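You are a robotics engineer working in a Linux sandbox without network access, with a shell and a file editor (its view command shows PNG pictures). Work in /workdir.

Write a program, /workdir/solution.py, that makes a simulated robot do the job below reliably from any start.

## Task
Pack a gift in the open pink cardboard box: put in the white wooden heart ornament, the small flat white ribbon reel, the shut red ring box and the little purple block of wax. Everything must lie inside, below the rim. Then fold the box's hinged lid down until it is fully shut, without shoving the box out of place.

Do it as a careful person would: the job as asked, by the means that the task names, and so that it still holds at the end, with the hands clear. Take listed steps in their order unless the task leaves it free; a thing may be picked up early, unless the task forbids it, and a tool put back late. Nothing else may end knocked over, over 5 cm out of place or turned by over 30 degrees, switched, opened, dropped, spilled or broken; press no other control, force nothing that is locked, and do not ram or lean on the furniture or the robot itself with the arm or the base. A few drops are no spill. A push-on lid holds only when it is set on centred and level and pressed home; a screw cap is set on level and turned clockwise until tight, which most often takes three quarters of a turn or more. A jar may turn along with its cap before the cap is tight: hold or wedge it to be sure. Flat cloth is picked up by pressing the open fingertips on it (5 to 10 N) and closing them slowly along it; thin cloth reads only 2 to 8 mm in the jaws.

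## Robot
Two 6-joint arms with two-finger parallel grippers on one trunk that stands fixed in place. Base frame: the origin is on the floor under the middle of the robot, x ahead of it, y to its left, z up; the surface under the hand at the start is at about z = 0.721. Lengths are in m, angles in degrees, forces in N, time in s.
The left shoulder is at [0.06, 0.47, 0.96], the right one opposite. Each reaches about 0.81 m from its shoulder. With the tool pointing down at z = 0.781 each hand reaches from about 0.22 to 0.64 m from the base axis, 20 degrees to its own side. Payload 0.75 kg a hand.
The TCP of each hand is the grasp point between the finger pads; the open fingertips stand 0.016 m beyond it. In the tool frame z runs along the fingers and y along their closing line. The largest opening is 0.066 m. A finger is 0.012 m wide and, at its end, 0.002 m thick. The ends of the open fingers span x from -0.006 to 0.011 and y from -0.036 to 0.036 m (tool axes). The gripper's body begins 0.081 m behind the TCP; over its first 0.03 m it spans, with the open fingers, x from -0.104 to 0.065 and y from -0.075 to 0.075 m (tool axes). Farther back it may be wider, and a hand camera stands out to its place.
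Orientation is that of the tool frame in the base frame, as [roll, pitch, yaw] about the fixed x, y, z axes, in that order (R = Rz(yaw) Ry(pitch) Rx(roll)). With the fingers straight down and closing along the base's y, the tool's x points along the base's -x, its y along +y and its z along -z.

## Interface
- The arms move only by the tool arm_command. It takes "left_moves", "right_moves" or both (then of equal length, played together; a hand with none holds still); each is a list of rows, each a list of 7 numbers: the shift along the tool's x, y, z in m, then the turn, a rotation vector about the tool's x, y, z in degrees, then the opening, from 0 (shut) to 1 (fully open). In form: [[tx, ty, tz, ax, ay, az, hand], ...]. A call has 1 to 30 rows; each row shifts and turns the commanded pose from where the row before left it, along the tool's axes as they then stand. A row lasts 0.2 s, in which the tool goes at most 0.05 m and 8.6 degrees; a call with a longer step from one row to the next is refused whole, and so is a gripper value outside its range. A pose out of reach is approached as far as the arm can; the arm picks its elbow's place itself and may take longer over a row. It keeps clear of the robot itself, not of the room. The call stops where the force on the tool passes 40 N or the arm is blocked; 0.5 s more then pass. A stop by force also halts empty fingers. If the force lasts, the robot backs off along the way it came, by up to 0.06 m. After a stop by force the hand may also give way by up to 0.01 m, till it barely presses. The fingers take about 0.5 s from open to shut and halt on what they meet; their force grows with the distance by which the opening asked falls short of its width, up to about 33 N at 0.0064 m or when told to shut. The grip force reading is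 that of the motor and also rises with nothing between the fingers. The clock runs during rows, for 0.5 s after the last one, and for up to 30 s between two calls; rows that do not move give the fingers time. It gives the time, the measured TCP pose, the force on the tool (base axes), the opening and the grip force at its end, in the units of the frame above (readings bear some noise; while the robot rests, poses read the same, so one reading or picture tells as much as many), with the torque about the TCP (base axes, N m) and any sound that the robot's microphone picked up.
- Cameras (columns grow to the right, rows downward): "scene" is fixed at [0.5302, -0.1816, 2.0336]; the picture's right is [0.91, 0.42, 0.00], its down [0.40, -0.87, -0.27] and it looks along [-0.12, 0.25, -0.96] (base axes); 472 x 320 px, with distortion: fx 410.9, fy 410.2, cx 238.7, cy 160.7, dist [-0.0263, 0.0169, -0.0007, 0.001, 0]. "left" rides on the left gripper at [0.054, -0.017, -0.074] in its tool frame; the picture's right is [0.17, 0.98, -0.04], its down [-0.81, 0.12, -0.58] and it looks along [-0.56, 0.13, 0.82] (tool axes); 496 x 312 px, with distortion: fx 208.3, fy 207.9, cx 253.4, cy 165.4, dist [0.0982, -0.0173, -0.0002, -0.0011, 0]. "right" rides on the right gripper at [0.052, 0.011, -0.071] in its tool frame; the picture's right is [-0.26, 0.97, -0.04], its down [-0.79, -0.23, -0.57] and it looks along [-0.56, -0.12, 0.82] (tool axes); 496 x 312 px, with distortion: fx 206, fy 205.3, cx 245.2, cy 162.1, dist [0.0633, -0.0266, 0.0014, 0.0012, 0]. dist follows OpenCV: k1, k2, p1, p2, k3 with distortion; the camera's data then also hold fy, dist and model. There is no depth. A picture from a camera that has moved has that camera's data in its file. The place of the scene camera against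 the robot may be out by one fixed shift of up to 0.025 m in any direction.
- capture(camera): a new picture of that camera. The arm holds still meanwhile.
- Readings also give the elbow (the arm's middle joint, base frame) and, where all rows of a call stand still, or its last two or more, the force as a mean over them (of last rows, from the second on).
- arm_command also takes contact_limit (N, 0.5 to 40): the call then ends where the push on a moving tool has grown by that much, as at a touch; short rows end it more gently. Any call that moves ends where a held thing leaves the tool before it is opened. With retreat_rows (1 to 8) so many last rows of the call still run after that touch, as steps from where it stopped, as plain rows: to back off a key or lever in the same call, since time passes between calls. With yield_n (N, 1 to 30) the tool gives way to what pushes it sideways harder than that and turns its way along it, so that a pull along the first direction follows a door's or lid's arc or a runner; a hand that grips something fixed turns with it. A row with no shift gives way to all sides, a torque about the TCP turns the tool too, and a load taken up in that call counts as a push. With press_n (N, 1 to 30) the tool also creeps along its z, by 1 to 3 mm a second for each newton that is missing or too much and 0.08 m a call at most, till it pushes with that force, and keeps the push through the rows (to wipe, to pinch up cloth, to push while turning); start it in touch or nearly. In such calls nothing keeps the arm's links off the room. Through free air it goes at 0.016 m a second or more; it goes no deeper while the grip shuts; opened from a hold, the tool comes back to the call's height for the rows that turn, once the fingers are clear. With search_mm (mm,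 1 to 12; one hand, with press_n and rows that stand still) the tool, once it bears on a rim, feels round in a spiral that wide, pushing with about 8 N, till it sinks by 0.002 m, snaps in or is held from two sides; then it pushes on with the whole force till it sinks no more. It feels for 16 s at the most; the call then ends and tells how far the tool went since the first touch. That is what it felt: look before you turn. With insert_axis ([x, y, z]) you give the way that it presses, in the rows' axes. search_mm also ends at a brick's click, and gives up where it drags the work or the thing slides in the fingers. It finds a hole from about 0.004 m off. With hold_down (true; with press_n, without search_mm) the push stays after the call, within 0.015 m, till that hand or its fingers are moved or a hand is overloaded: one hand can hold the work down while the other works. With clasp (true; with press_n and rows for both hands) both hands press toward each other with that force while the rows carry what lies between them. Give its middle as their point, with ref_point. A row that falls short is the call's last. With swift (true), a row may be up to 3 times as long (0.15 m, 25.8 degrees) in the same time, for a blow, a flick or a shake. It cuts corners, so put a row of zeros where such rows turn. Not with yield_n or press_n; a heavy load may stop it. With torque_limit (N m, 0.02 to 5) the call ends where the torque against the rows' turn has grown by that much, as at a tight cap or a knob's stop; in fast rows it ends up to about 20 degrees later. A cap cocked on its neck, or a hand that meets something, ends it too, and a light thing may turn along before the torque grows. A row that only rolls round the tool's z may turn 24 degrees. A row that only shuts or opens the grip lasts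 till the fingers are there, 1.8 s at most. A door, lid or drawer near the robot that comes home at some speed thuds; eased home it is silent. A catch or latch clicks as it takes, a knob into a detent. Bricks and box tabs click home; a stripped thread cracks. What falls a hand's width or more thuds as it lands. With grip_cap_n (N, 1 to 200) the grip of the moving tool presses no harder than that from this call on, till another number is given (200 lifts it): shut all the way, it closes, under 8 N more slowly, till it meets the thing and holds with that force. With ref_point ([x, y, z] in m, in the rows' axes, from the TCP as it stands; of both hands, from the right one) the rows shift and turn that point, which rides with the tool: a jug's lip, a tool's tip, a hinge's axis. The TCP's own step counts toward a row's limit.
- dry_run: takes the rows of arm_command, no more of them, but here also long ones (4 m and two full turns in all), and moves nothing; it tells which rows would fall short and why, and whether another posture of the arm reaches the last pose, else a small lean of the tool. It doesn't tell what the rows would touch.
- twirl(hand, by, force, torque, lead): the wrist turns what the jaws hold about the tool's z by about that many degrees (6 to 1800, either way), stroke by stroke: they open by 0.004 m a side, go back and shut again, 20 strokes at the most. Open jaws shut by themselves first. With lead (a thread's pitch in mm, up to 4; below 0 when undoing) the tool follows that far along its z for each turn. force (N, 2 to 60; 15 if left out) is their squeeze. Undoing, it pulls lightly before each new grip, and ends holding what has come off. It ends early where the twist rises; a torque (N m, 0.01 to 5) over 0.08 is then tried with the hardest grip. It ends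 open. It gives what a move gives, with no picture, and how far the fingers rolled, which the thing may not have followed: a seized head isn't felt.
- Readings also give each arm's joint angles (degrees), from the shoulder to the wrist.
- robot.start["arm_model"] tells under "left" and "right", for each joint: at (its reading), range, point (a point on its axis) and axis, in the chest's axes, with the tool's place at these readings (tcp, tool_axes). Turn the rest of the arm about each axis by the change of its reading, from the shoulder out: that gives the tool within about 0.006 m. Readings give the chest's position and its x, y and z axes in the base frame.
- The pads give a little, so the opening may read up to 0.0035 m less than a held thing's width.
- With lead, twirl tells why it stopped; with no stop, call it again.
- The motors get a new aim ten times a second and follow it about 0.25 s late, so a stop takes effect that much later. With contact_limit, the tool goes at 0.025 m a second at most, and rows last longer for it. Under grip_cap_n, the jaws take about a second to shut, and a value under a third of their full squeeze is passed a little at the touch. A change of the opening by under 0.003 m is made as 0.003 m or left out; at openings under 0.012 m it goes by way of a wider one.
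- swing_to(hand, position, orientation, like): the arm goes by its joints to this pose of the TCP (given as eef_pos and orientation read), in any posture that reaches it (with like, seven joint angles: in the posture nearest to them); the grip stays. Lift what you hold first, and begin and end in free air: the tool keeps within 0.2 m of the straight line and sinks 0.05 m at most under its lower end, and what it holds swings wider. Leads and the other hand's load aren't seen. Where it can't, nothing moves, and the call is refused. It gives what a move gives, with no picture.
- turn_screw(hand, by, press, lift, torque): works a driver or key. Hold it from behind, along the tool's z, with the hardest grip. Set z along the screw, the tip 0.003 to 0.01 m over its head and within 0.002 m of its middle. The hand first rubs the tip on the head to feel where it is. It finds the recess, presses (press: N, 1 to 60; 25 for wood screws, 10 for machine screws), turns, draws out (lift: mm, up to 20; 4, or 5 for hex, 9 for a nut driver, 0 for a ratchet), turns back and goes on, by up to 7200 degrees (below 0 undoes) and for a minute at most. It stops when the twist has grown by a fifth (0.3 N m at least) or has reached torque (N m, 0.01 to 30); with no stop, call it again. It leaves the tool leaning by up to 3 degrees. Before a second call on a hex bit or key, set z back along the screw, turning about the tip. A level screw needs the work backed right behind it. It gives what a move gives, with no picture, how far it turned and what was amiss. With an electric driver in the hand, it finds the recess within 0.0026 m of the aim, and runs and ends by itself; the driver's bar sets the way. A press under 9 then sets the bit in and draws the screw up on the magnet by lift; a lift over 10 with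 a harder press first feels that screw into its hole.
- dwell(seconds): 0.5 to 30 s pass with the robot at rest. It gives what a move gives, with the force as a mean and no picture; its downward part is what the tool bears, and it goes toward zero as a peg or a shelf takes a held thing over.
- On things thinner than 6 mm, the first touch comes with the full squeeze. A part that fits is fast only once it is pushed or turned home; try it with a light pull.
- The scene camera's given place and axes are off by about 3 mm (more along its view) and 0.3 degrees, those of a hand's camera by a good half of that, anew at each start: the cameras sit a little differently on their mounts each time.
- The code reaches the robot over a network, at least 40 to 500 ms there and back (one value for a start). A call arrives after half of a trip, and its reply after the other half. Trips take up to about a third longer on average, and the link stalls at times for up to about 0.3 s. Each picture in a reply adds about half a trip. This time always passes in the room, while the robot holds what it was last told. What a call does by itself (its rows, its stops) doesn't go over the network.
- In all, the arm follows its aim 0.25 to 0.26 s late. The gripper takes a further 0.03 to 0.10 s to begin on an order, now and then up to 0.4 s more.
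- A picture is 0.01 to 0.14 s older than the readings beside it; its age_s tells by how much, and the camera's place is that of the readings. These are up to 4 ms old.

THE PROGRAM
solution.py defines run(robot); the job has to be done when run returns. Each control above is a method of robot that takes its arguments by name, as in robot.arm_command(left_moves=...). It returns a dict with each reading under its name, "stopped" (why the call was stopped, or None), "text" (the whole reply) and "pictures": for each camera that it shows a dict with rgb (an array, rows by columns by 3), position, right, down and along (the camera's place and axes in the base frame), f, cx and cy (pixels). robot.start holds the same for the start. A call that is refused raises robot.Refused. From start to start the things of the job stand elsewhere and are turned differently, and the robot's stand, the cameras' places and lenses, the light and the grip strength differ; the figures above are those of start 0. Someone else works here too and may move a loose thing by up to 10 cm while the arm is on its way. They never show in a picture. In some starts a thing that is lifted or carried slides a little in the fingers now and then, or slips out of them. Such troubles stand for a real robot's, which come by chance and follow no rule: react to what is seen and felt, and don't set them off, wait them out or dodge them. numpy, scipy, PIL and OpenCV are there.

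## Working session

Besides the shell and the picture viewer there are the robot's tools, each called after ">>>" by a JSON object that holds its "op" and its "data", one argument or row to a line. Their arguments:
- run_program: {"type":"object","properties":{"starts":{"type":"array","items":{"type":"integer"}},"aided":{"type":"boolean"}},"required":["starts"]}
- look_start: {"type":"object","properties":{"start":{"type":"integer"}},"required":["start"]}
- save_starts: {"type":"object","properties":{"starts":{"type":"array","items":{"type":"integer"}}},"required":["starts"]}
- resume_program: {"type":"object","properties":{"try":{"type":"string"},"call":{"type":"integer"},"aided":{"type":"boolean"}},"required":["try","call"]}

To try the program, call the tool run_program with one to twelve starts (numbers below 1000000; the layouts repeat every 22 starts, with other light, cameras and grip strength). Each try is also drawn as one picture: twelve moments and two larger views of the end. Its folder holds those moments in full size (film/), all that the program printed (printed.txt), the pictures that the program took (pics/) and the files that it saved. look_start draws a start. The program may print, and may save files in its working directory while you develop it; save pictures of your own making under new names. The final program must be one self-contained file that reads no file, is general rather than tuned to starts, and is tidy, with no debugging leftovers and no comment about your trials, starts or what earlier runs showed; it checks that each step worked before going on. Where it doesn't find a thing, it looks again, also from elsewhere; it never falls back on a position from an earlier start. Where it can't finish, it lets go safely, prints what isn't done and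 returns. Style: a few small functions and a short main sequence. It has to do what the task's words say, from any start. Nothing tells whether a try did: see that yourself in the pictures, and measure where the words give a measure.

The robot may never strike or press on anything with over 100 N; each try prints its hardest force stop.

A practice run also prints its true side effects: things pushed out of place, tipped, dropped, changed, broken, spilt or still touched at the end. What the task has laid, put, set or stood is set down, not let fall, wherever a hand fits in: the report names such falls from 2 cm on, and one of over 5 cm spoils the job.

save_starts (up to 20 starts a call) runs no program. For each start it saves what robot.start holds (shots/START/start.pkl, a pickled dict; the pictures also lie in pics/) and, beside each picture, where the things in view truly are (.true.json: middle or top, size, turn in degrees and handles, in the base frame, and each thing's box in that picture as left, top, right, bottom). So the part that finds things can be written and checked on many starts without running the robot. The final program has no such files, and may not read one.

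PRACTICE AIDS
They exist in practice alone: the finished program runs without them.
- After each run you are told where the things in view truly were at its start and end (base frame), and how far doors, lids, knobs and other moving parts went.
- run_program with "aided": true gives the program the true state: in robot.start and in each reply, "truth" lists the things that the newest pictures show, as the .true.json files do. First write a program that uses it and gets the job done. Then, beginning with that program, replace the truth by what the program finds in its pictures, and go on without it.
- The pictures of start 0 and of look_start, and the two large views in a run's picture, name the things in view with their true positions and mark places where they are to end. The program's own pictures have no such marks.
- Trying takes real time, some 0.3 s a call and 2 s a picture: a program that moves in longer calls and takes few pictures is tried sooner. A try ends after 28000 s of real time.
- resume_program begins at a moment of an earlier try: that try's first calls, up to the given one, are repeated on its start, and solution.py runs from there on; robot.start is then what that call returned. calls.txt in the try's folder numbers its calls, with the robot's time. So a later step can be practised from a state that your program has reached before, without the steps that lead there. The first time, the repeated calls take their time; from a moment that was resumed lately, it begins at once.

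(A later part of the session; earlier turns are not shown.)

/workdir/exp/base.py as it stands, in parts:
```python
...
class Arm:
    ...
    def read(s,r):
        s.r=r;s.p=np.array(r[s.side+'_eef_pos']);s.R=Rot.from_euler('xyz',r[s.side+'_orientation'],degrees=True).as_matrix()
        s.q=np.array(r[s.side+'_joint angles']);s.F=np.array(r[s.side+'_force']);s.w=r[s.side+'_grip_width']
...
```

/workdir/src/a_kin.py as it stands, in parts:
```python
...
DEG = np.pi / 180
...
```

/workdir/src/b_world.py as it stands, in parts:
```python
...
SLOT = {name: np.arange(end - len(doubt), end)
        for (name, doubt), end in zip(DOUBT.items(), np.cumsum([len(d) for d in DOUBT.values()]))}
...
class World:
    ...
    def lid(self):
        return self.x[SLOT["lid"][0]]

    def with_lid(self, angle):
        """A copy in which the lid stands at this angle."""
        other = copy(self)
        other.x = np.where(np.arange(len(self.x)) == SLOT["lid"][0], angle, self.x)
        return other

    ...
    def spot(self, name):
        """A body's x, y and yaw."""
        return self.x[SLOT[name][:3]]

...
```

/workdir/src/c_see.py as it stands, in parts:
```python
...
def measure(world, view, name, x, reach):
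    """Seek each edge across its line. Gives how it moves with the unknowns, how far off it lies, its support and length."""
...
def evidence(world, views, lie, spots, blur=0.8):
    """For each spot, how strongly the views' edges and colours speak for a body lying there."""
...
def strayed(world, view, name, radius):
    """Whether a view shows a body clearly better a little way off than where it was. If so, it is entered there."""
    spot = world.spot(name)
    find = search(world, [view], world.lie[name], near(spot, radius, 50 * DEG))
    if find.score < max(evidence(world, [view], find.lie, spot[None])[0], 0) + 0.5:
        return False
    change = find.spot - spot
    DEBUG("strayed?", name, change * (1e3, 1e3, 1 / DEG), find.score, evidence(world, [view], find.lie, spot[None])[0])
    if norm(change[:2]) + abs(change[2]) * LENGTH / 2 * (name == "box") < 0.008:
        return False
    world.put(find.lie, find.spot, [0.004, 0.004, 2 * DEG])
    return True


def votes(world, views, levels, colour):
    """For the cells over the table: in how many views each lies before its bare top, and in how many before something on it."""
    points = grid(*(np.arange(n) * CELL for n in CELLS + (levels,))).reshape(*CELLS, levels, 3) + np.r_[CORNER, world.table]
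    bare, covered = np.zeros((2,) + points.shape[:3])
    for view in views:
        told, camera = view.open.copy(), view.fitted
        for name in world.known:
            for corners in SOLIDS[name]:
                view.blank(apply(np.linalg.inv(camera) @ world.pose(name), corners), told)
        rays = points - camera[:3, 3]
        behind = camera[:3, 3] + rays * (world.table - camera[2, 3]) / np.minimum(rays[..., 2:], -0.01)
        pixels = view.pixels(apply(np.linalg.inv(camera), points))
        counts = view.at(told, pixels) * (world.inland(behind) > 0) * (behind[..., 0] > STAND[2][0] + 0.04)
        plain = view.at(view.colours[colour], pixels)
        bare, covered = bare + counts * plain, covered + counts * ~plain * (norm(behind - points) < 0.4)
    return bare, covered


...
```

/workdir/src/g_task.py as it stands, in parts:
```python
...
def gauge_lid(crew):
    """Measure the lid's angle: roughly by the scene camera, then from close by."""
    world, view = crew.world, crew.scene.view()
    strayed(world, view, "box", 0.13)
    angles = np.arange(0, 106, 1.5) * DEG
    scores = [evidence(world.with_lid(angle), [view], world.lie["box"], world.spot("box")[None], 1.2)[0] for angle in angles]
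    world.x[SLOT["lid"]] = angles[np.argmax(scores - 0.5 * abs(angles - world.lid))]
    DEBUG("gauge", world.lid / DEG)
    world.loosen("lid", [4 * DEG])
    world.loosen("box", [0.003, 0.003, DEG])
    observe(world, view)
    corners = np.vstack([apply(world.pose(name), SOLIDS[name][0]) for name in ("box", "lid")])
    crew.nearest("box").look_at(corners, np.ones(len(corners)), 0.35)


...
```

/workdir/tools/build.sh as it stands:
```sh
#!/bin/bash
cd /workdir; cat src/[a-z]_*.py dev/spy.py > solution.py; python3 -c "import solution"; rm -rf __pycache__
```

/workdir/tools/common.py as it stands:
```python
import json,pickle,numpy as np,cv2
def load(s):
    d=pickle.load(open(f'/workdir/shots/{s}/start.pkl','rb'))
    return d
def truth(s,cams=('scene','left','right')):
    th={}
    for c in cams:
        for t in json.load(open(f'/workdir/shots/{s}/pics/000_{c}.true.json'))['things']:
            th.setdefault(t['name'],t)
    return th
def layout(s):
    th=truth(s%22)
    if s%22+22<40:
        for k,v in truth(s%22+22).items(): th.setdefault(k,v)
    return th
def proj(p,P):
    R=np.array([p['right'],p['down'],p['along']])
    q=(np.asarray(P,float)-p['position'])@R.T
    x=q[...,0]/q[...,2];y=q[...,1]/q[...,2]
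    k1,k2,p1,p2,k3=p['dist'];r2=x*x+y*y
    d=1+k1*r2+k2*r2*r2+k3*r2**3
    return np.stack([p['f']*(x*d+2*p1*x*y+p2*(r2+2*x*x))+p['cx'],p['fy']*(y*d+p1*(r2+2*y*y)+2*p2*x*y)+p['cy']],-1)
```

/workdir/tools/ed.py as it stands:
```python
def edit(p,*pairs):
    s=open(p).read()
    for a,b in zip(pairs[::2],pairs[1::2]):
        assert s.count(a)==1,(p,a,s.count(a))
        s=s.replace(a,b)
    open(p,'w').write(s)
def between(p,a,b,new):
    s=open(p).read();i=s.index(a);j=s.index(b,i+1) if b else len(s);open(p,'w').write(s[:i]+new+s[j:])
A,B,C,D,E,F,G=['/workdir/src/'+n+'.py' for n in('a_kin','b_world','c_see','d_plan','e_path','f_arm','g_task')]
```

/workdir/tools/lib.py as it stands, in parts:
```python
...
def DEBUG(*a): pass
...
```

View /workdir/view/a.png

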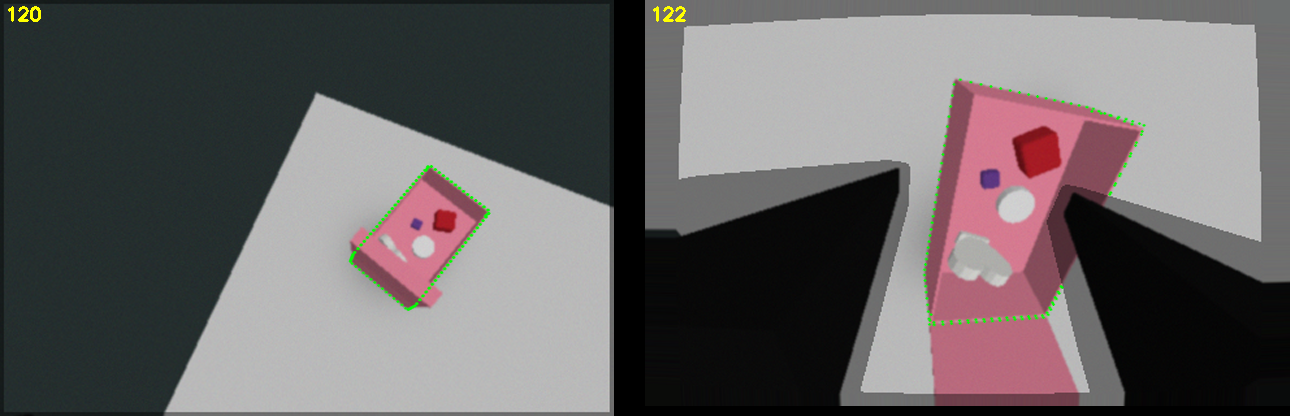

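```bash
cd /workdir && python3 - <<'EE'
exec(open('/workdir/tools/ed.py').read())
edit(C,'''    if find.score < max(evidence(world, [view], find.lie, spot[None])[0], 0) + 0.5:
        return False
''','''    stayed = evidence(world, [view], find.lie, spot[None])[0]
    if stayed == 0 or find.score < max(stayed, 0) + 0.5:
        return False
''','find.score, evidence(world, [view], find.lie, spot[None])[0])','find.score, stayed)',
'def votes(','''def lid_evidence(world, view):
    """How well a view bears out the outline of the box together with its lid."""
    parts = [measure(world, view, name, world.x, 2) for name in ("box", "lid")]
    return sum(length @ (fit - 0.35) for _, _, fit, length in parts)


def votes(''')
between(G,'    angles = np.arange(0, 106','    DEBUG("gauge"','''    world.x[SLOT["lid"]] = max(np.arange(0, 106, 1.5) * DEG, key=lambda angle: lid_evidence(world.with_lid(angle), view) - 30 * abs(angle - world.lid))
''')
EE
bash tools/build.sh;export OMP_NUM_THREADS=1; python3 tools/fake.py 0 > /tmp/o0 2>&1 & python3 -m cProfile -s cumtime tools/fake.py 8  >/tmp/o1 2>&1; wait; cat /tmp/o0; head -1 /tmp/o1; grep -E "[a-g]_[a-z]+\.py" /tmp/o1 | head -28 | awk '{print $1,$4,$6}' | tr '\n' ';'
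```

```text
['0'] in ['heart:1.0', 'reel:1.0', 'ring box:1.0', 'wax:1.0'] lid -0 t 336 cpu 91 plans []
['8'] in ['heart:1.0', 'reel:1.0', 'ring box:1.0', 'wax:1.0'] lid -0 t 381 cpu 100 plans []
1 99.977 g_task.py:246(run);3 99.929 g_task.py:234(persist);1 88.537 g_task.py:156(pack_gifts);1363 69.114 a_kin.py:74(chunked);1 52.190 g_task.py:29(survey);49 50.800 c_see.py:296(search);7 44.677 c_see.py:315(locate);21 44.674 c_see.py:317(<genexpr>);372 39.344 c_see.py:272(evidence);337 39.321 c_see.py:310(<lambda>);4 33.671 g_task.py:142(pack);3925 27.622 c_see.py:135(outline);3825 22.009 d_plan.py:57(hazard);38809 18.083 a_kin.py:67(distance);835 17.302 d_plan.py:77(pose_costs);5 16.873 d_plan.py:193(plan_transfer);5 16.092 d_plan.py:159(best_placing);2185 15.137 d_plan.py:80(<lambda>);22 14.699 f_arm.py:143(look_at);12 13.131 d_plan.py:129(placings);1 11.095 g_task.py:213(shut_lid);135955 9.811 a_kin.py:54(apply);5 9.484 g_task.py:112(place);37 8.196 f_arm.py:136(look);41 7.904 f_arm.py:110(travel);15 7.751 g_task.py:62(check);41 7.638 e_path.py:1(route);2 7.597 g_task.py:194(push_lid);
```

>>> {"op": "run_program", "data": {
  "starts": [0,3,6,8],
  "aided": true
}}

```text
start 0: the program ran to its end; ended at 480 s after 176 calls; force stops 0; side effects: none; picture: runs/015_start0/film.png
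truly, at the start (base frame, m): heart ornament middle [0.322, -0.046, 0.763], turned -33.0 degrees; shoe box middle [0.645, 0.192, 0.769], turned 164.0 degrees; ribbon reel middle [0.294, 0.062, 0.728], turned 72.0 degrees; ring box middle [0.426, 0.257, 0.731], turned 92.0 degrees; wax melt middle [0.308, 0.285, 0.728], turned -173.0 degrees; shoe box lid middle [0.599, 0.032, 0.967], turned to 98.0 degrees (shut 0.0, open 105.0); punch lever middle [0.34, -0.246, 0.919], turned to -0.0 degrees (shut 0.0, open 35.0); punch ram middle [0.339, -0.197, 0.81], slid to -0.0 (shut 0.0, open 0.016)
truly, at the end (base frame, m): heart ornament middle [0.649, 0.105, 0.767], turned -46.0 degrees; shoe box middle [0.645, 0.192, 0.769], turned 164.0 degrees; ribbon reel middle [0.683, 0.183, 0.732], turned 168.0 degrees; ring box middle [0.678, 0.258, 0.735], turned 179.0 degrees; wax melt middle [0.625, 0.212, 0.732], turned 0.0 degrees; shoe box lid middle [0.599, 0.032, 0.967], turned to 98.0 degrees (shut 0.0, open 105.0); punch lever middle [0.34, -0.246, 0.919], turned to -0.0 degrees (shut 0.0, open 35.0)
truly, parts that move: shoe box lid turns from 0 (shut) to 105 (open) degrees: 98 at the start, 98 to 98 on the way, 98 at the end; punch lever turns from 0 (shut) to 35 (open) degrees: -0 at the start, -0 to -0 on the way, -0 at the end; punch ram slides from 0 (shut) to 16 (open) mm: -0 at the start, -0 to -0 on the way, -0 at the end; ring box lid turns from 0 (shut) to 105 (open) degrees: -0 at the start, -0 to -0 on the way, -0 at the end; label printer lid turns from 0 (shut) to 105 (open) degrees: -0 at the start, -0 to -0 on the way, -0 at the end; counting money box lid turns from 0 (shut) to 105 (open) degrees: -0 at the start, -0 to -0 on the way, -0 at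 the end; label printer power button slides from 0 (shut) to 3 (open) mm: -0 at the start, -0 to -0 on the way, -0 at the end; label printer print button slides from 0 (shut) to 3 (open) mm: -0 at the start, -0 to -0 on the way, -0 at the end
Trouble: the reel is not where it was

start 3: the program ran to its end; ended at 540 s after 212 calls; force stops 0; side effects: none; picture: runs/015_start3/film.png
truly, at the start (base frame, m): heart ornament middle [0.304, -0.205, 0.754], turned -34.0 degrees; shoe box middle [0.566, 0.026, 0.76], turned -140.0 degrees; ribbon reel middle [0.284, -0.124, 0.719], turned -13.0 degrees; ring box middle [0.306, 0.006, 0.722], turned 65.0 degrees; wax melt middle [0.29, 0.141, 0.719], turned -40.0 degrees; shoe box lid middle [0.685, -0.116, 0.955], turned to 105.0 degrees (shut 0.0, open 105.0); punch lever middle [0.326, -0.447, 0.91], turned to -0.0 degrees (shut 0.0, open 35.0)
truly, at the end (base frame, m): shoe box middle [0.568, 0.024, 0.76], turned -140.0 degrees; shoe box lid middle [0.563, 0.029, 0.809], turned to -0.0 degrees (shut 0.0, open 105.0); punch lever middle [0.326, -0.447, 0.91], turned to -0.0 degrees (shut 0.0, open 35.0)
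truly, parts that move: shoe box lid turns from 0 (shut) to 105 (open) degrees: 105 at the start, -0 to 105 on the way, -0 at the end; punch lever turns from 0 (shut) to 35 (open) degrees: -0 at the start, -0 to -0 on the way, -0 at the end; punch ram slides from 0 (shut) to 16 (open) mm: -0 at the start, -0 to -0 on the way, -0 at the end; ring box lid turns from 0 (shut) to 105 (open) degrees: -0 at the start, -0 to -0 on the way, -0 at the end; label printer lid turns from 0 (shut) to 105 (open) degrees: -0 at the start, -0 to -0 on the way, -0 at the end; counting money box lid turns from 0 (shut) to 105 (open) degrees: -0 at the start, -0 to -0 on the way, -0 at the end; bobble remover power slides from 0 (shut) to 14 (open) mm: -0 at the start, -0 to -0 on the way, -0 at the end; cordless clothes steamer power slides from 0 (shut) to 14 (open) mm: 0 at the start, 0 to 0 on the way, 0 at the end
Trouble: the reel is not where it was

start 6: the program ran to its end; ended at 659 s after 215 calls; force stops 0; side effects: ring box was dropped, not set down; ring box was let fall 13 cm into its place; picture: runs/015_start6/film.png
truly, at the start (base frame, m): heart ornament middle [0.696, -0.197, 0.768], turned -151.0 degrees; shoe box middle [0.606, 0.147, 0.774], turned 164.0 degrees; ribbon reel middle [0.41, 0.03, 0.734], turned 61.0 degrees; ring box middle [0.434, -0.058, 0.737], turned 177.0 degrees; wax melt middle [0.592, -0.168, 0.734], turned 46.0 degrees; shoe box lid middle [0.56, -0.013, 0.973], turned to 97.7 degrees (shut 0.0, open 105.0)
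truly, at the end (base frame, m): heart ornament middle [0.605, 0.06, 0.772], turned -50.0 degrees; shoe box middle [0.606, 0.147, 0.774], turned 164.0 degrees; ribbon reel middle [0.637, 0.215, 0.738], turned 143.0 degrees; ring box middle [0.475, 0.169, 0.737], turned 103.0 degrees; wax melt middle [0.592, -0.168, 0.734], turned 46.0 degrees; shoe box lid middle [0.56, -0.013, 0.973], turned to 97.7 degrees (shut 0.0, open 105.0)
truly, parts that move: shoe box lid turns from 0 (shut) to 105 (open) degrees: 97.7 at the start, 97.7 to 97.7 on the way, 97.7 at the end; ring box lid turns from 0 (shut) to 105 (open) degrees: -0 at the start, -0 to -0 on the way, -0 at the end; punch lever turns from 0 (shut) to 35 (open) degrees: -0 at the start, -0 to -0 on the way, -0 at the end; punch ram slides from 0 (shut) to 16 (open) mm: -0 at the start, -0 to -0 on the way, -0 at the end; label printer lid turns from 0 (shut) to 105 (open) degrees: -0 at the start, -0 to -0 on the way, -0 at the end; counting money box lid turns from 0 (shut) to 105 (open) degrees: -0 at the start, -0 to -0 on the way, -0 at the end; label printer print button slides from 0 (shut) to 3 (open) mm: -0 at the start, -0 to -0 on the way, -0 at the end; left armrest turns from 0 (shut) to 90 (open) degrees: -0 at the start, -0 to -0 on the way, -0 at the end
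Trouble: the fingers do not get down to the heart
Trouble: the heart is not where it was
Trouble: the heart is not where it was
Trouble: the heart is not where it was
Trouble: the ring box slipped out of the fingers
Not done: the lid is open, and these are not known to be packed: ring box, wax

start 8: the program ran to its end; ended at 935 s after 335 calls; force stops 0; side effects: none; picture: runs/015_start8/film.png
truly, at the start (base frame, m): heart ornament middle [0.432, -0.192, 0.766], turned -16.0 degrees; shoe box middle [0.536, -0.042, 0.773], turned 60.0 degrees; ribbon reel middle [0.356, -0.101, 0.732], turned 167.0 degrees; ring box middle [0.427, 0.174, 0.735], turned -22.0 degrees; wax melt middle [0.313, 0.181, 0.732], turned 85.0 degrees; shoe box lid middle [0.388, 0.042, 0.971], turned to 99.0 degrees (shut 0.0, open 105.0); punch lever middle [0.318, -0.399, 0.923], turned to -0.0 degrees (shut 0.0, open 35.0); punch ram middle [0.318, -0.351, 0.813], slid to -0.0 (shut 0.0, open 0.016); leather punch press middle [0.318, -0.388, 0.786], turned 0.0 degrees; label printer lid middle [0.444, -0.291, 0.795], turned to -0.0 degrees (shut 0.0, open 105.0); leather tab middle [0.407, -0.461, 0.727], turned 0.0 degrees
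truly, at the end (base frame, m): heart ornament middle [0.612, -0.075, 0.77], turned 27.0 degrees; shoe box middle [0.536, -0.042, 0.773], turned 60.0 degrees; ribbon reel middle [0.524, -0.017, 0.736], turned 177.0 degrees; ring box middle [0.476, 0.036, 0.739], turned -180.0 degrees; wax melt middle [0.58, -0.013, 0.736], turned 18.0 degrees; shoe box lid middle [0.388, 0.042, 0.971], turned to 99.0 degrees (shut 0.0, open 105.0); punch lever middle [0.317, -0.399, 0.923], turned to -0.0 degrees (shut 0.0, open 35.0); punch ram middle [0.317, -0.351, 0.813], slid to -0.0 (shut 0.0, open 0.016)
truly, parts that move: shoe box lid turns from 0 (shut) to 105 (open) degrees: 99 at the start, 99 to 99 on the way, 99 at the end; punch lever turns from 0 (shut) to 35 (open) degrees: -0 at the start, -0 to -0 on the way, -0 at the end; punch ram slides from 0 (shut) to 16 (open) mm: -0 at the start, -0 to -0 on the way, -0 at the end; label printer lid turns from 0 (shut) to 105 (open) degrees: -0 at the start, -0 to -0 on the way, -0 at the end; ring box lid turns from 0 (shut) to 105 (open) degrees: -0 at the start, -0 to 0.1 on the way, -0 at the end; counting money box lid turns from 0 (shut) to 105 (open) degrees: -0 at the start, -0 to -0 on the way, -0 at the end; label printer power button slides from 0 (shut) to 3 (open) mm: -0 at the start, -0 to -0 on the way, -0 at the end; label printer print button slides from 0 (shut) to 3 (open) mm: -0 at the start, -0 to -0 on the way, -0 at the end
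Trouble: the ring box is not where it was set down
Trouble: not packed: ring box
Trouble: not packed: ring box
Trouble: not packed: ring box
Trouble: not packed: ring box
Not done: the lid is open, and these are not known to be packed: ring box
```

```bash
cd /workdir && wc -l src/*.py dev/*.py tools/*.py && cat src/a_kin.py src/b_world.py
```

```text
   116 src/a_kin.py
   200 src/b_world.py
   388 src/c_see.py
   214 src/d_plan.py
    90 src/e_path.py
   167 src/f_arm.py
   254 src/g_task.py
    45 dev/spy.py
    23 dev/survey.py
    22 tools/common.py
    22 tools/crops.py
     9 tools/ed.py
    85 tools/fake.py
    71 tools/lib.py
    15 tools/mont.py
   129 tools/study.py
    14 tools/study2.py
    33 tools/study3.py
    13 tools/summ.py
  1910 total
"""Pack four gifts in the pink box and fold its lid shut.

All places are in the base frame. Lengths are in m and angles in radians.
"""
from collections import namedtuple
from copy import copy

import cv2
import numpy as np
from scipy import ndimage
from scipy.spatial import ConvexHull
from scipy.spatial.transform import Rotation

DEG = np.pi / 180
UP = np.array([0.0, 0.0, 1.0])
RNG = np.random.default_rng(0)


class Trouble(Exception):
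    """A step did not work out."""


# ---------------------------------------------------------------- geometry

def turn(axis, angle):
    """Rotation matrices about the x, y or z axis (0, 1, 2)."""
    angle = np.asarray(angle, float)
    j, k = (axis + 1) % 3, (axis + 2) % 3
    R = np.zeros(angle.shape + (3, 3))
    R[..., axis, axis] = 1
    R[..., j, j] = R[..., k, k] = np.cos(angle)
    R[..., k, j] = np.sin(angle)
    R[..., j, k] = -np.sin(angle)
    return R


def frame(R=np.eye(3), p=(0, 0, 0)):
    """4 x 4 poses from rotations and positions."""
    p = np.asarray(p, float)
    T = np.zeros(np.broadcast_shapes(R.shape[:-2], p.shape[:-1]) + (4, 4))
    T[..., :3, :3], T[..., :3, 3], T[..., 3, 3] = R, p, 1
    return T


def shifted(T, offset):
    return frame(T[..., :3, :3], T[..., :3, 3] + offset)


def rigid(T):
    """A body's frame without its scale."""
    return frame(T[:3, :3] / norm(T[:3, 0]), T[:3, 3])


def apply(T, points):
    return points @ T[..., :3, :3].swapaxes(-1, -2) + T[..., None, :3, 3]


def grid(*values):
    """Every combination of the values, one to a row."""
    return np.stack(np.meshgrid(*values, indexing="ij"), -1).reshape(-1, len(values)).astype(float)


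def norm(v):
    return np.linalg.norm(v, axis=-1)


def distance(points, block):
    """How far points lie from a cuboid, given by its frame and its lowest and highest corner."""
    T, low, high = block
    out = np.abs(apply(np.linalg.inv(T), points) - (low + high) / 2) - (high - low) / 2
    return np.sqrt(np.einsum("...i,...i", *[np.maximum(out, 0)] * 2))


def chunked(function, rows, size):
    """A function of many rows, worked out a few at a time to save memory."""
    return np.concatenate([function(part) for part in np.array_split(rows, len(rows) // size + 1)])


# ---------------------------------------------------------------- the arms' kinematics

SHOULDER = {"left": np.array([0.06, 0.47, 0.96]), "right": np.array([0.06, -0.47, 0.96])}
UPPER_ARM, FOREARM, HAND, CRANK = np.hypot(0.3, 0.05955), 0.3, 0.1997, np.arctan2(0.05955, 0.3)
FLANGE, FULL = turn(1, 90 * DEG), 0.066
STAND = (np.eye(4), np.array([-0.3, -0.61, 0.76]), np.array([0.18, 0.61, 0.845]))


def forward(side, q):
    """The tool's pose for joint angles [waist, shoulder, elbow, roll, wrist, spin]."""
    fore = turn(2, q[..., 0]) @ turn(1, q[..., 1] + q[..., 2] - 90 * DEG)
    R = fore @ turn(0, q[..., 3]) @ turn(1, q[..., 4]) @ turn(0, q[..., 5]) @ FLANGE
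    return frame(R, elbow(side, q) + FOREARM * fore[..., 0] + HAND * R[..., 2])


def elbow(side, q):
    return SHOULDER[side] + UPPER_ARM * (turn(2, q[..., 0]) @ turn(1, q[..., 1] + CRANK))[..., 2]


def inverse(side, T):
    """Joint angles for tool poses; a pose out of reach gives a straight elbow."""
    wrist = T[..., :3, 3] - HAND * T[..., :3, 2] - SHOULDER[side]
    d = norm(wrist)
    waist = np.arctan2(wrist[..., 1], wrist[..., 0])
    lift = np.arccos(np.clip((UPPER_ARM ** 2 + d ** 2 - FOREARM ** 2) / (2 * UPPER_ARM * d), -1, 1))
    bend = np.arccos(np.clip((d ** 2 - UPPER_ARM ** 2 - FOREARM ** 2) / (2 * UPPER_ARM * FOREARM), -1, 1))
    shoulder = np.arccos(wrist[..., 2] / d) - lift - CRANK
    fore = turn(2, waist) @ turn(1, shoulder + bend + CRANK - 90 * DEG)
    M = fore.swapaxes(-1, -2) @ T[..., :3, :3] @ FLANGE.T
    return np.stack([waist, shoulder, bend + CRANK, np.arctan2(M[..., 1, 0], -M[..., 2, 0]),
                     np.arccos(np.clip(M[..., 0, 0], -1, 1)), np.arctan2(M[..., 0, 1], M[..., 0, 2])], -1)


def read_pose(reply, side):
    R = Rotation.from_euler("xyz", reply[side + "_orientation"], degrees=True).as_matrix()
    return frame(R, reply[side + "_eef_pos"])


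# ---------------------------------------------------------------- the things and what is known of them

GIFTS = ("heart", "reel", "ring box", "wax")
SIZE = {"heart": np.array([0.094, 0.022, 0.083]), "reel": np.array([0.056, 0.056, 0.014]),
        "ring box": np.array([0.048, 0.048, 0.035]), "wax": np.array([0.024, 0.024, 0.014])}
LENGTH, WIDTH, HEIGHT, CARD, FLAP = 0.29, 0.18, 0.095, 0.003, 0.03
HINGE = np.array([-LENGTH / 2, 0, HEIGHT + 0.001])
Edges = namedtuple("Edges", "middle along one other clear")
Lie = namedtuple("Lie", "name frame height period sides grip level")


def cuboid(low, high):
    return grid(*zip(low, high))


def rounded(size, corner, bevel):
    """Corners of a block that stands on z = 0, with rounded upright edges and bevelled rims."""
    a = (np.arange(16) + 0.5) * np.pi / 8
    ray = np.c_[np.cos(a), np.sin(a)]
    layers = (bevel, 0), (0.3 * bevel, 0.3 * bevel), (0, bevel)
    return np.vstack([np.c_[np.sign(ray) * (size[:2] / 2 - corner) + ray * (corner - inset), np.full(16, z)]
                      for inset, rise in layers for z in (rise, size[2] - rise)])


def heart_solids():
    half = [(0, 66), (6, 75), (13, 81), (23, 83), (34, 80), (43, 71), (47, 58), (42, 42), (33, 28), (14, 8), (0, 8)]
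    lobes = [np.array([(sign * x, y, z) for x, z in half for y in (-9.5, 9.5)]) / 1000 for sign in (-1, 1)]
    return lobes + [cuboid((-0.025, -0.011, 0), (0.025, 0.011, 0.008))]


def fingertips():
    """The last 36 mm of the fully open fingers, in the tool frame."""
    tip, root = grid((-0.001, 0.0094), (0.033, 0.0336), (0.016,)), grid((-0.0073, 0.017), (0.033, 0.0476), (-0.02,))
    return [np.vstack([tip, root]) * (1, sign, 1) for sign in (-1, 1)]


def clear_ways(point, hulls):
    """For each direction in a cube of 11 x 11 x 11, whether a ray from the point misses the convex hulls."""
    ways, clear = grid(*[range(-5, 6)] * 3), np.ones(11 ** 3, bool)
    for faces in hulls:
        rate = ways @ faces[:, :3].T + 1e-9
        t = -(faces @ np.r_[point, 1] + 0.001) / rate
        clear &= np.where(rate < 0, t, 0).max(1) >= np.where(rate > 0, t, np.inf).min(1)
    return clear.reshape(11, 11, 11)


def edges_of(solids, step):
    """Short pieces of the edges of convex solids, each with the normals of its two faces and from where it shows."""
    rows, hulls = [], [ConvexHull(corners) for corners in solids]
    for hull in hulls:
        others = [h.equations for h in hulls if h is not hull]
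        for (i, k), j in np.ndenumerate(hull.neighbors):
            one, other = hull.equations[[i, j], :3]
            if i < j and one @ other < 0.9999:
                a, b = hull.points[np.delete(hull.simplices[i], k)]
                n = int(np.ceil(norm(b - a) / step))
                along = (b - a) / n * np.sign(np.cross(one, other) @ (b - a))
                rows += [(p, along, one, other, clear_ways(p, others)) for p in a + np.outer((np.arange(n) + 0.5) / n, b - a)
                         if all(max(faces @ np.r_[p, 1]) > 1e-4 for faces in others)]
    return Edges(*map(np.array, zip(*rows)))


# Each body as cuboids (lowest and highest corner) for clearance, and as convex solids for its outline.
BLOCKS = {"box": [((-LENGTH / 2, y, 0), (LENGTH / 2, y + CARD, HEIGHT)) for y in (-WIDTH / 2, WIDTH / 2 - CARD)] +
                 [((x, -WIDTH / 2, 0), (x + CARD, WIDTH / 2, HEIGHT)) for x in (-LENGTH / 2, LENGTH / 2 - CARD)],
          "lid": [((0, -WIDTH / 2, 0), (LENGTH + CARD, WIDTH / 2, CARD)),
                  ((LENGTH, -WIDTH / 2, -FLAP), (LENGTH + CARD, WIDTH / 2, 0))],
          "heart": [((-0.047, -0.01, 0.03), (0.047, 0.01, 0.083)), ((-0.03, -0.011, 0), (0.03, 0.011, 0.03))],
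          "reel": [((-0.028, -0.015, 0), (0.028, 0.015, 0.014)), ((-0.015, -0.028, 0), (0.015, 0.028, 0.014))],
          "ring box": [((-0.024, -0.024, 0), (0.024, 0.024, 0.035))], "wax": [((-0.012, -0.012, 0), (0.012, 0.012, 0.014))]}
SOLIDS = {"box": [cuboid((-LENGTH / 2, -WIDTH / 2, 0), (LENGTH / 2, WIDTH / 2, HEIGHT))],
          "lid": [cuboid(*block) for block in BLOCKS["lid"]], "heart": heart_solids(),
          "reel": [rounded(SIZE["reel"], 0.028, 0)], "ring box": [rounded(SIZE["ring box"], 0.006, 0.004)],
          "wax": [rounded(SIZE["wax"], 0.004, 0.003)], "fingers": fingertips()}
EDGES = {name: edges_of(solids, {"box": 0.012, "lid": 0.012, "fingers": 0.004}.get(name, 0.008)) for name, solids in SOLIDS.items()}


def lying(name, R, period, sides=0, grip=0.0, level=0.0):
    """A way for a body to lie, turned by R. It looks the same after a turn by the period (in degrees), and can be
    gripped from so many sides, across this width, this far above its own foot."""
    corners = np.vstack(SOLIDS[name]) @ R.T
    low, high = corners.min(0), corners.max(0)
    return Lie(name, frame(R, -np.r_[(low + high)[:2] / 2, low[2]]), high[2] - low[2], period * DEG, sides, grip, level)


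# The usual way comes first. A heart that has rolled onto a lobe has no grips of its own, for it is stood up again.
LEVEL, TIPPED = np.eye(3), turn(0, 90 * DEG)
LIES = {name: [lying(name, *way) for way in ways] for name, ways in {
    "box": [(LEVEL, 360)],
    "heart": [(LEVEL, 180, 2, 0.019, 0.049), (turn(2, 90 * DEG) @ TIPPED, 360, 2, 0.05, 0.004), (turn(1, 66 * DEG), 360)],
    "reel": [(LEVEL, 0, 24, 0.056, 0.007), (TIPPED, 180, 2, 0.014, 0.007)],
    "ring box": [(LEVEL, 90, 4, 0.048, 0.013), (TIPPED, 180, 2, 0.035, 0.0175)],
    "wax": [(LEVEL, 90, 4, 0.024, 0.007), (TIPPED, 180, 2, 0.014, 0.007)]}.items()}

# The unknowns, each with how far it may be off at first. A camera has a turn and a shift, an arm the offsets of
# its joints (their mean, and as they are now), and a body x, y, yaw and the log of its scale.
DOUBT = {"table": [0.006], "lid": [4 * DEG], "scene camera": [0.005] * 3 + [0.012] * 3,
         **{side + " camera": [0.003] * 3 + [0.0012] * 3 for side in SHOULDER},
         **{side + " mean": np.array([1.2, 0.6, 0.6, 2.5, 1.6, 2.5]) * DEG for side in SHOULDER},
         **{side: np.array([0.12, 0.1, 0.15, 0.3, 0.3, 0.35]) * DEG for side in SHOULDER},
         **{name: [0.015, 0.015, 8 * DEG, 0.015] for name in ("box",) + GIFTS}}
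SLOT = {name: np.arange(end - len(doubt), end)
        for (name, doubt), end in zip(DOUBT.items(), np.cumsum([len(d) for d in DOUBT.values()]))}


CELL, CORNER, CELLS, LEVELS, TALLEST = 0.01, np.array([0.1, -0.75]), (95, 150), 41, 26


def cell(points):
    """Indices into the map of the table."""
    index = np.clip(np.rint((points[..., :2] - CORNER) / CELL).astype(int), 0, np.array(CELLS) - 1)
    return index[..., 0], index[..., 1]


class World:
    """The estimate of the things' places and of the cameras' and joints' errors, with its covariance."""

    def __init__(self):
        self.cov = np.diag(np.concatenate(list(DOUBT.values())) ** 2)
        self.x = np.zeros(len(self.cov))
        self.x[SLOT["table"]], self.x[SLOT["lid"]] = 0.721, 101 * DEG
        self.known, self.packed, self.lie = [], [], {name: lies[0] for name, lies in LIES.items()}
        # The distance to the nearest clutter, and the table's corner. Until they are mapped, both may be anywhere.
        self.room = np.broadcast_to(np.maximum(np.arange(LEVELS) - TALLEST, 0) * CELL, CELLS + (LEVELS,))
        self.corner = frame(p=(-9, -9, 0))
        self.postures = {side: np.inf for side in SHOULDER}

    @property
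    def table(self):
        return self.x[SLOT["table"][0]]

    @property
    def lid(self):
        return self.x[SLOT["lid"][0]]

    def with_lid(self, angle):
        """A copy in which the lid stands at this angle."""
        other = copy(self)
        other.x = np.where(np.arange(len(self.x)) == SLOT["lid"][0], angle, self.x)
        return other

    def pose(self, name, x=None):
        """A body's frame, scaled to its size; x may hold many trial estimates."""
        x = self.x if x is None else x
        if name == "lid":
            return self.pose("box", x) @ frame(turn(1, -x[..., SLOT["lid"][0]]), HINGE)
        px, py, yaw, scale = np.moveaxis(x[..., SLOT[name]], -1, 0)
        z = x[..., SLOT["table"][0]] + CARD * (name in self.packed)
        return frame(turn(2, yaw) * np.exp(scale)[..., None, None], np.stack([px, py, z], -1)) @ self.lie[name].frame

    def spot(self, name):
        """A body's x, y and yaw."""
        return self.x[SLOT[name][:3]]

    def handling(self, name):
        """The way of lying for which a gift is gripped, and in which it is set down."""
        return self.lie[name] if self.lie[name].sides else LIES[name][0]

    def loosen(self, part, doubt):
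        """Allow for a change of this size in the first few unknowns of a part."""
        slot = SLOT[part][:len(doubt)]
        self.cov[slot, slot] += np.square(doubt)

    def drift(self, side, q):
        """Allow for the change of an arm's offsets about their mean, now that it has come to this posture."""
        kept, now = np.exp(-0.02 - abs(q - self.postures[side]).max() / (90 * DEG)), SLOT[side]
        F = np.eye(len(self.x))
        F[now, now], F[now, SLOT[side + " mean"]] = kept, 1 - kept
        self.x, self.cov, self.postures = F @ self.x, F @ self.cov @ F.T, {**self.postures, side: q}
        self.loosen(side, DOUBT[side] * np.sqrt(1 - kept ** 2))

    def put(self, lie, spot, doubt):
        """Take a body to lie in this way at this x, y, yaw now. What is packed goes along with the box."""
        name, slot, before = lie.name, SLOT[lie.name][:3], self.spot(lie.name)
        self.x[slot], self.cov[slot, :], self.cov[:, slot] = spot, 0, 0
        self.loosen(name, doubt)
        self.forget(name)
        self.known, self.lie = self.known + [name], {**self.lie, name: lie}
        if name == "box":
            self.known += ["lid"] * ("lid" not in self.known)
            for gift in self.packed:
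                self.put(self.lie[gift], spot + turn(2, spot[2] - before[2]) @ (self.spot(gift) - before), [0.005, 0.005, 4 * DEG])
        elif self.in_box(spot[None])[0]:
            self.packed.append(name)

    def forget(self, name):
        self.known, self.packed = ([n for n in names if n != name] for names in (self.known, self.packed))

    def inland(self, points):
        """How far inside the table's edges these places lie."""
        return ((points[..., :2] - self.corner[:2, 3]) @ self.corner[:2, :2]).min(-1)

    def in_box(self, points):
        return (np.abs(apply(np.linalg.inv(self.pose("box")), points)[:, :2]) < (LENGTH / 2, WIDTH / 2)).all(1)

    def blocks(self, without=(), x=None):
        """Every known body as cuboids: a frame, and the lowest and highest corner in it."""
        return [(self.pose(name, x), *np.array(block)) for name in self.known if name not in without for block in BLOCKS[name]]
```

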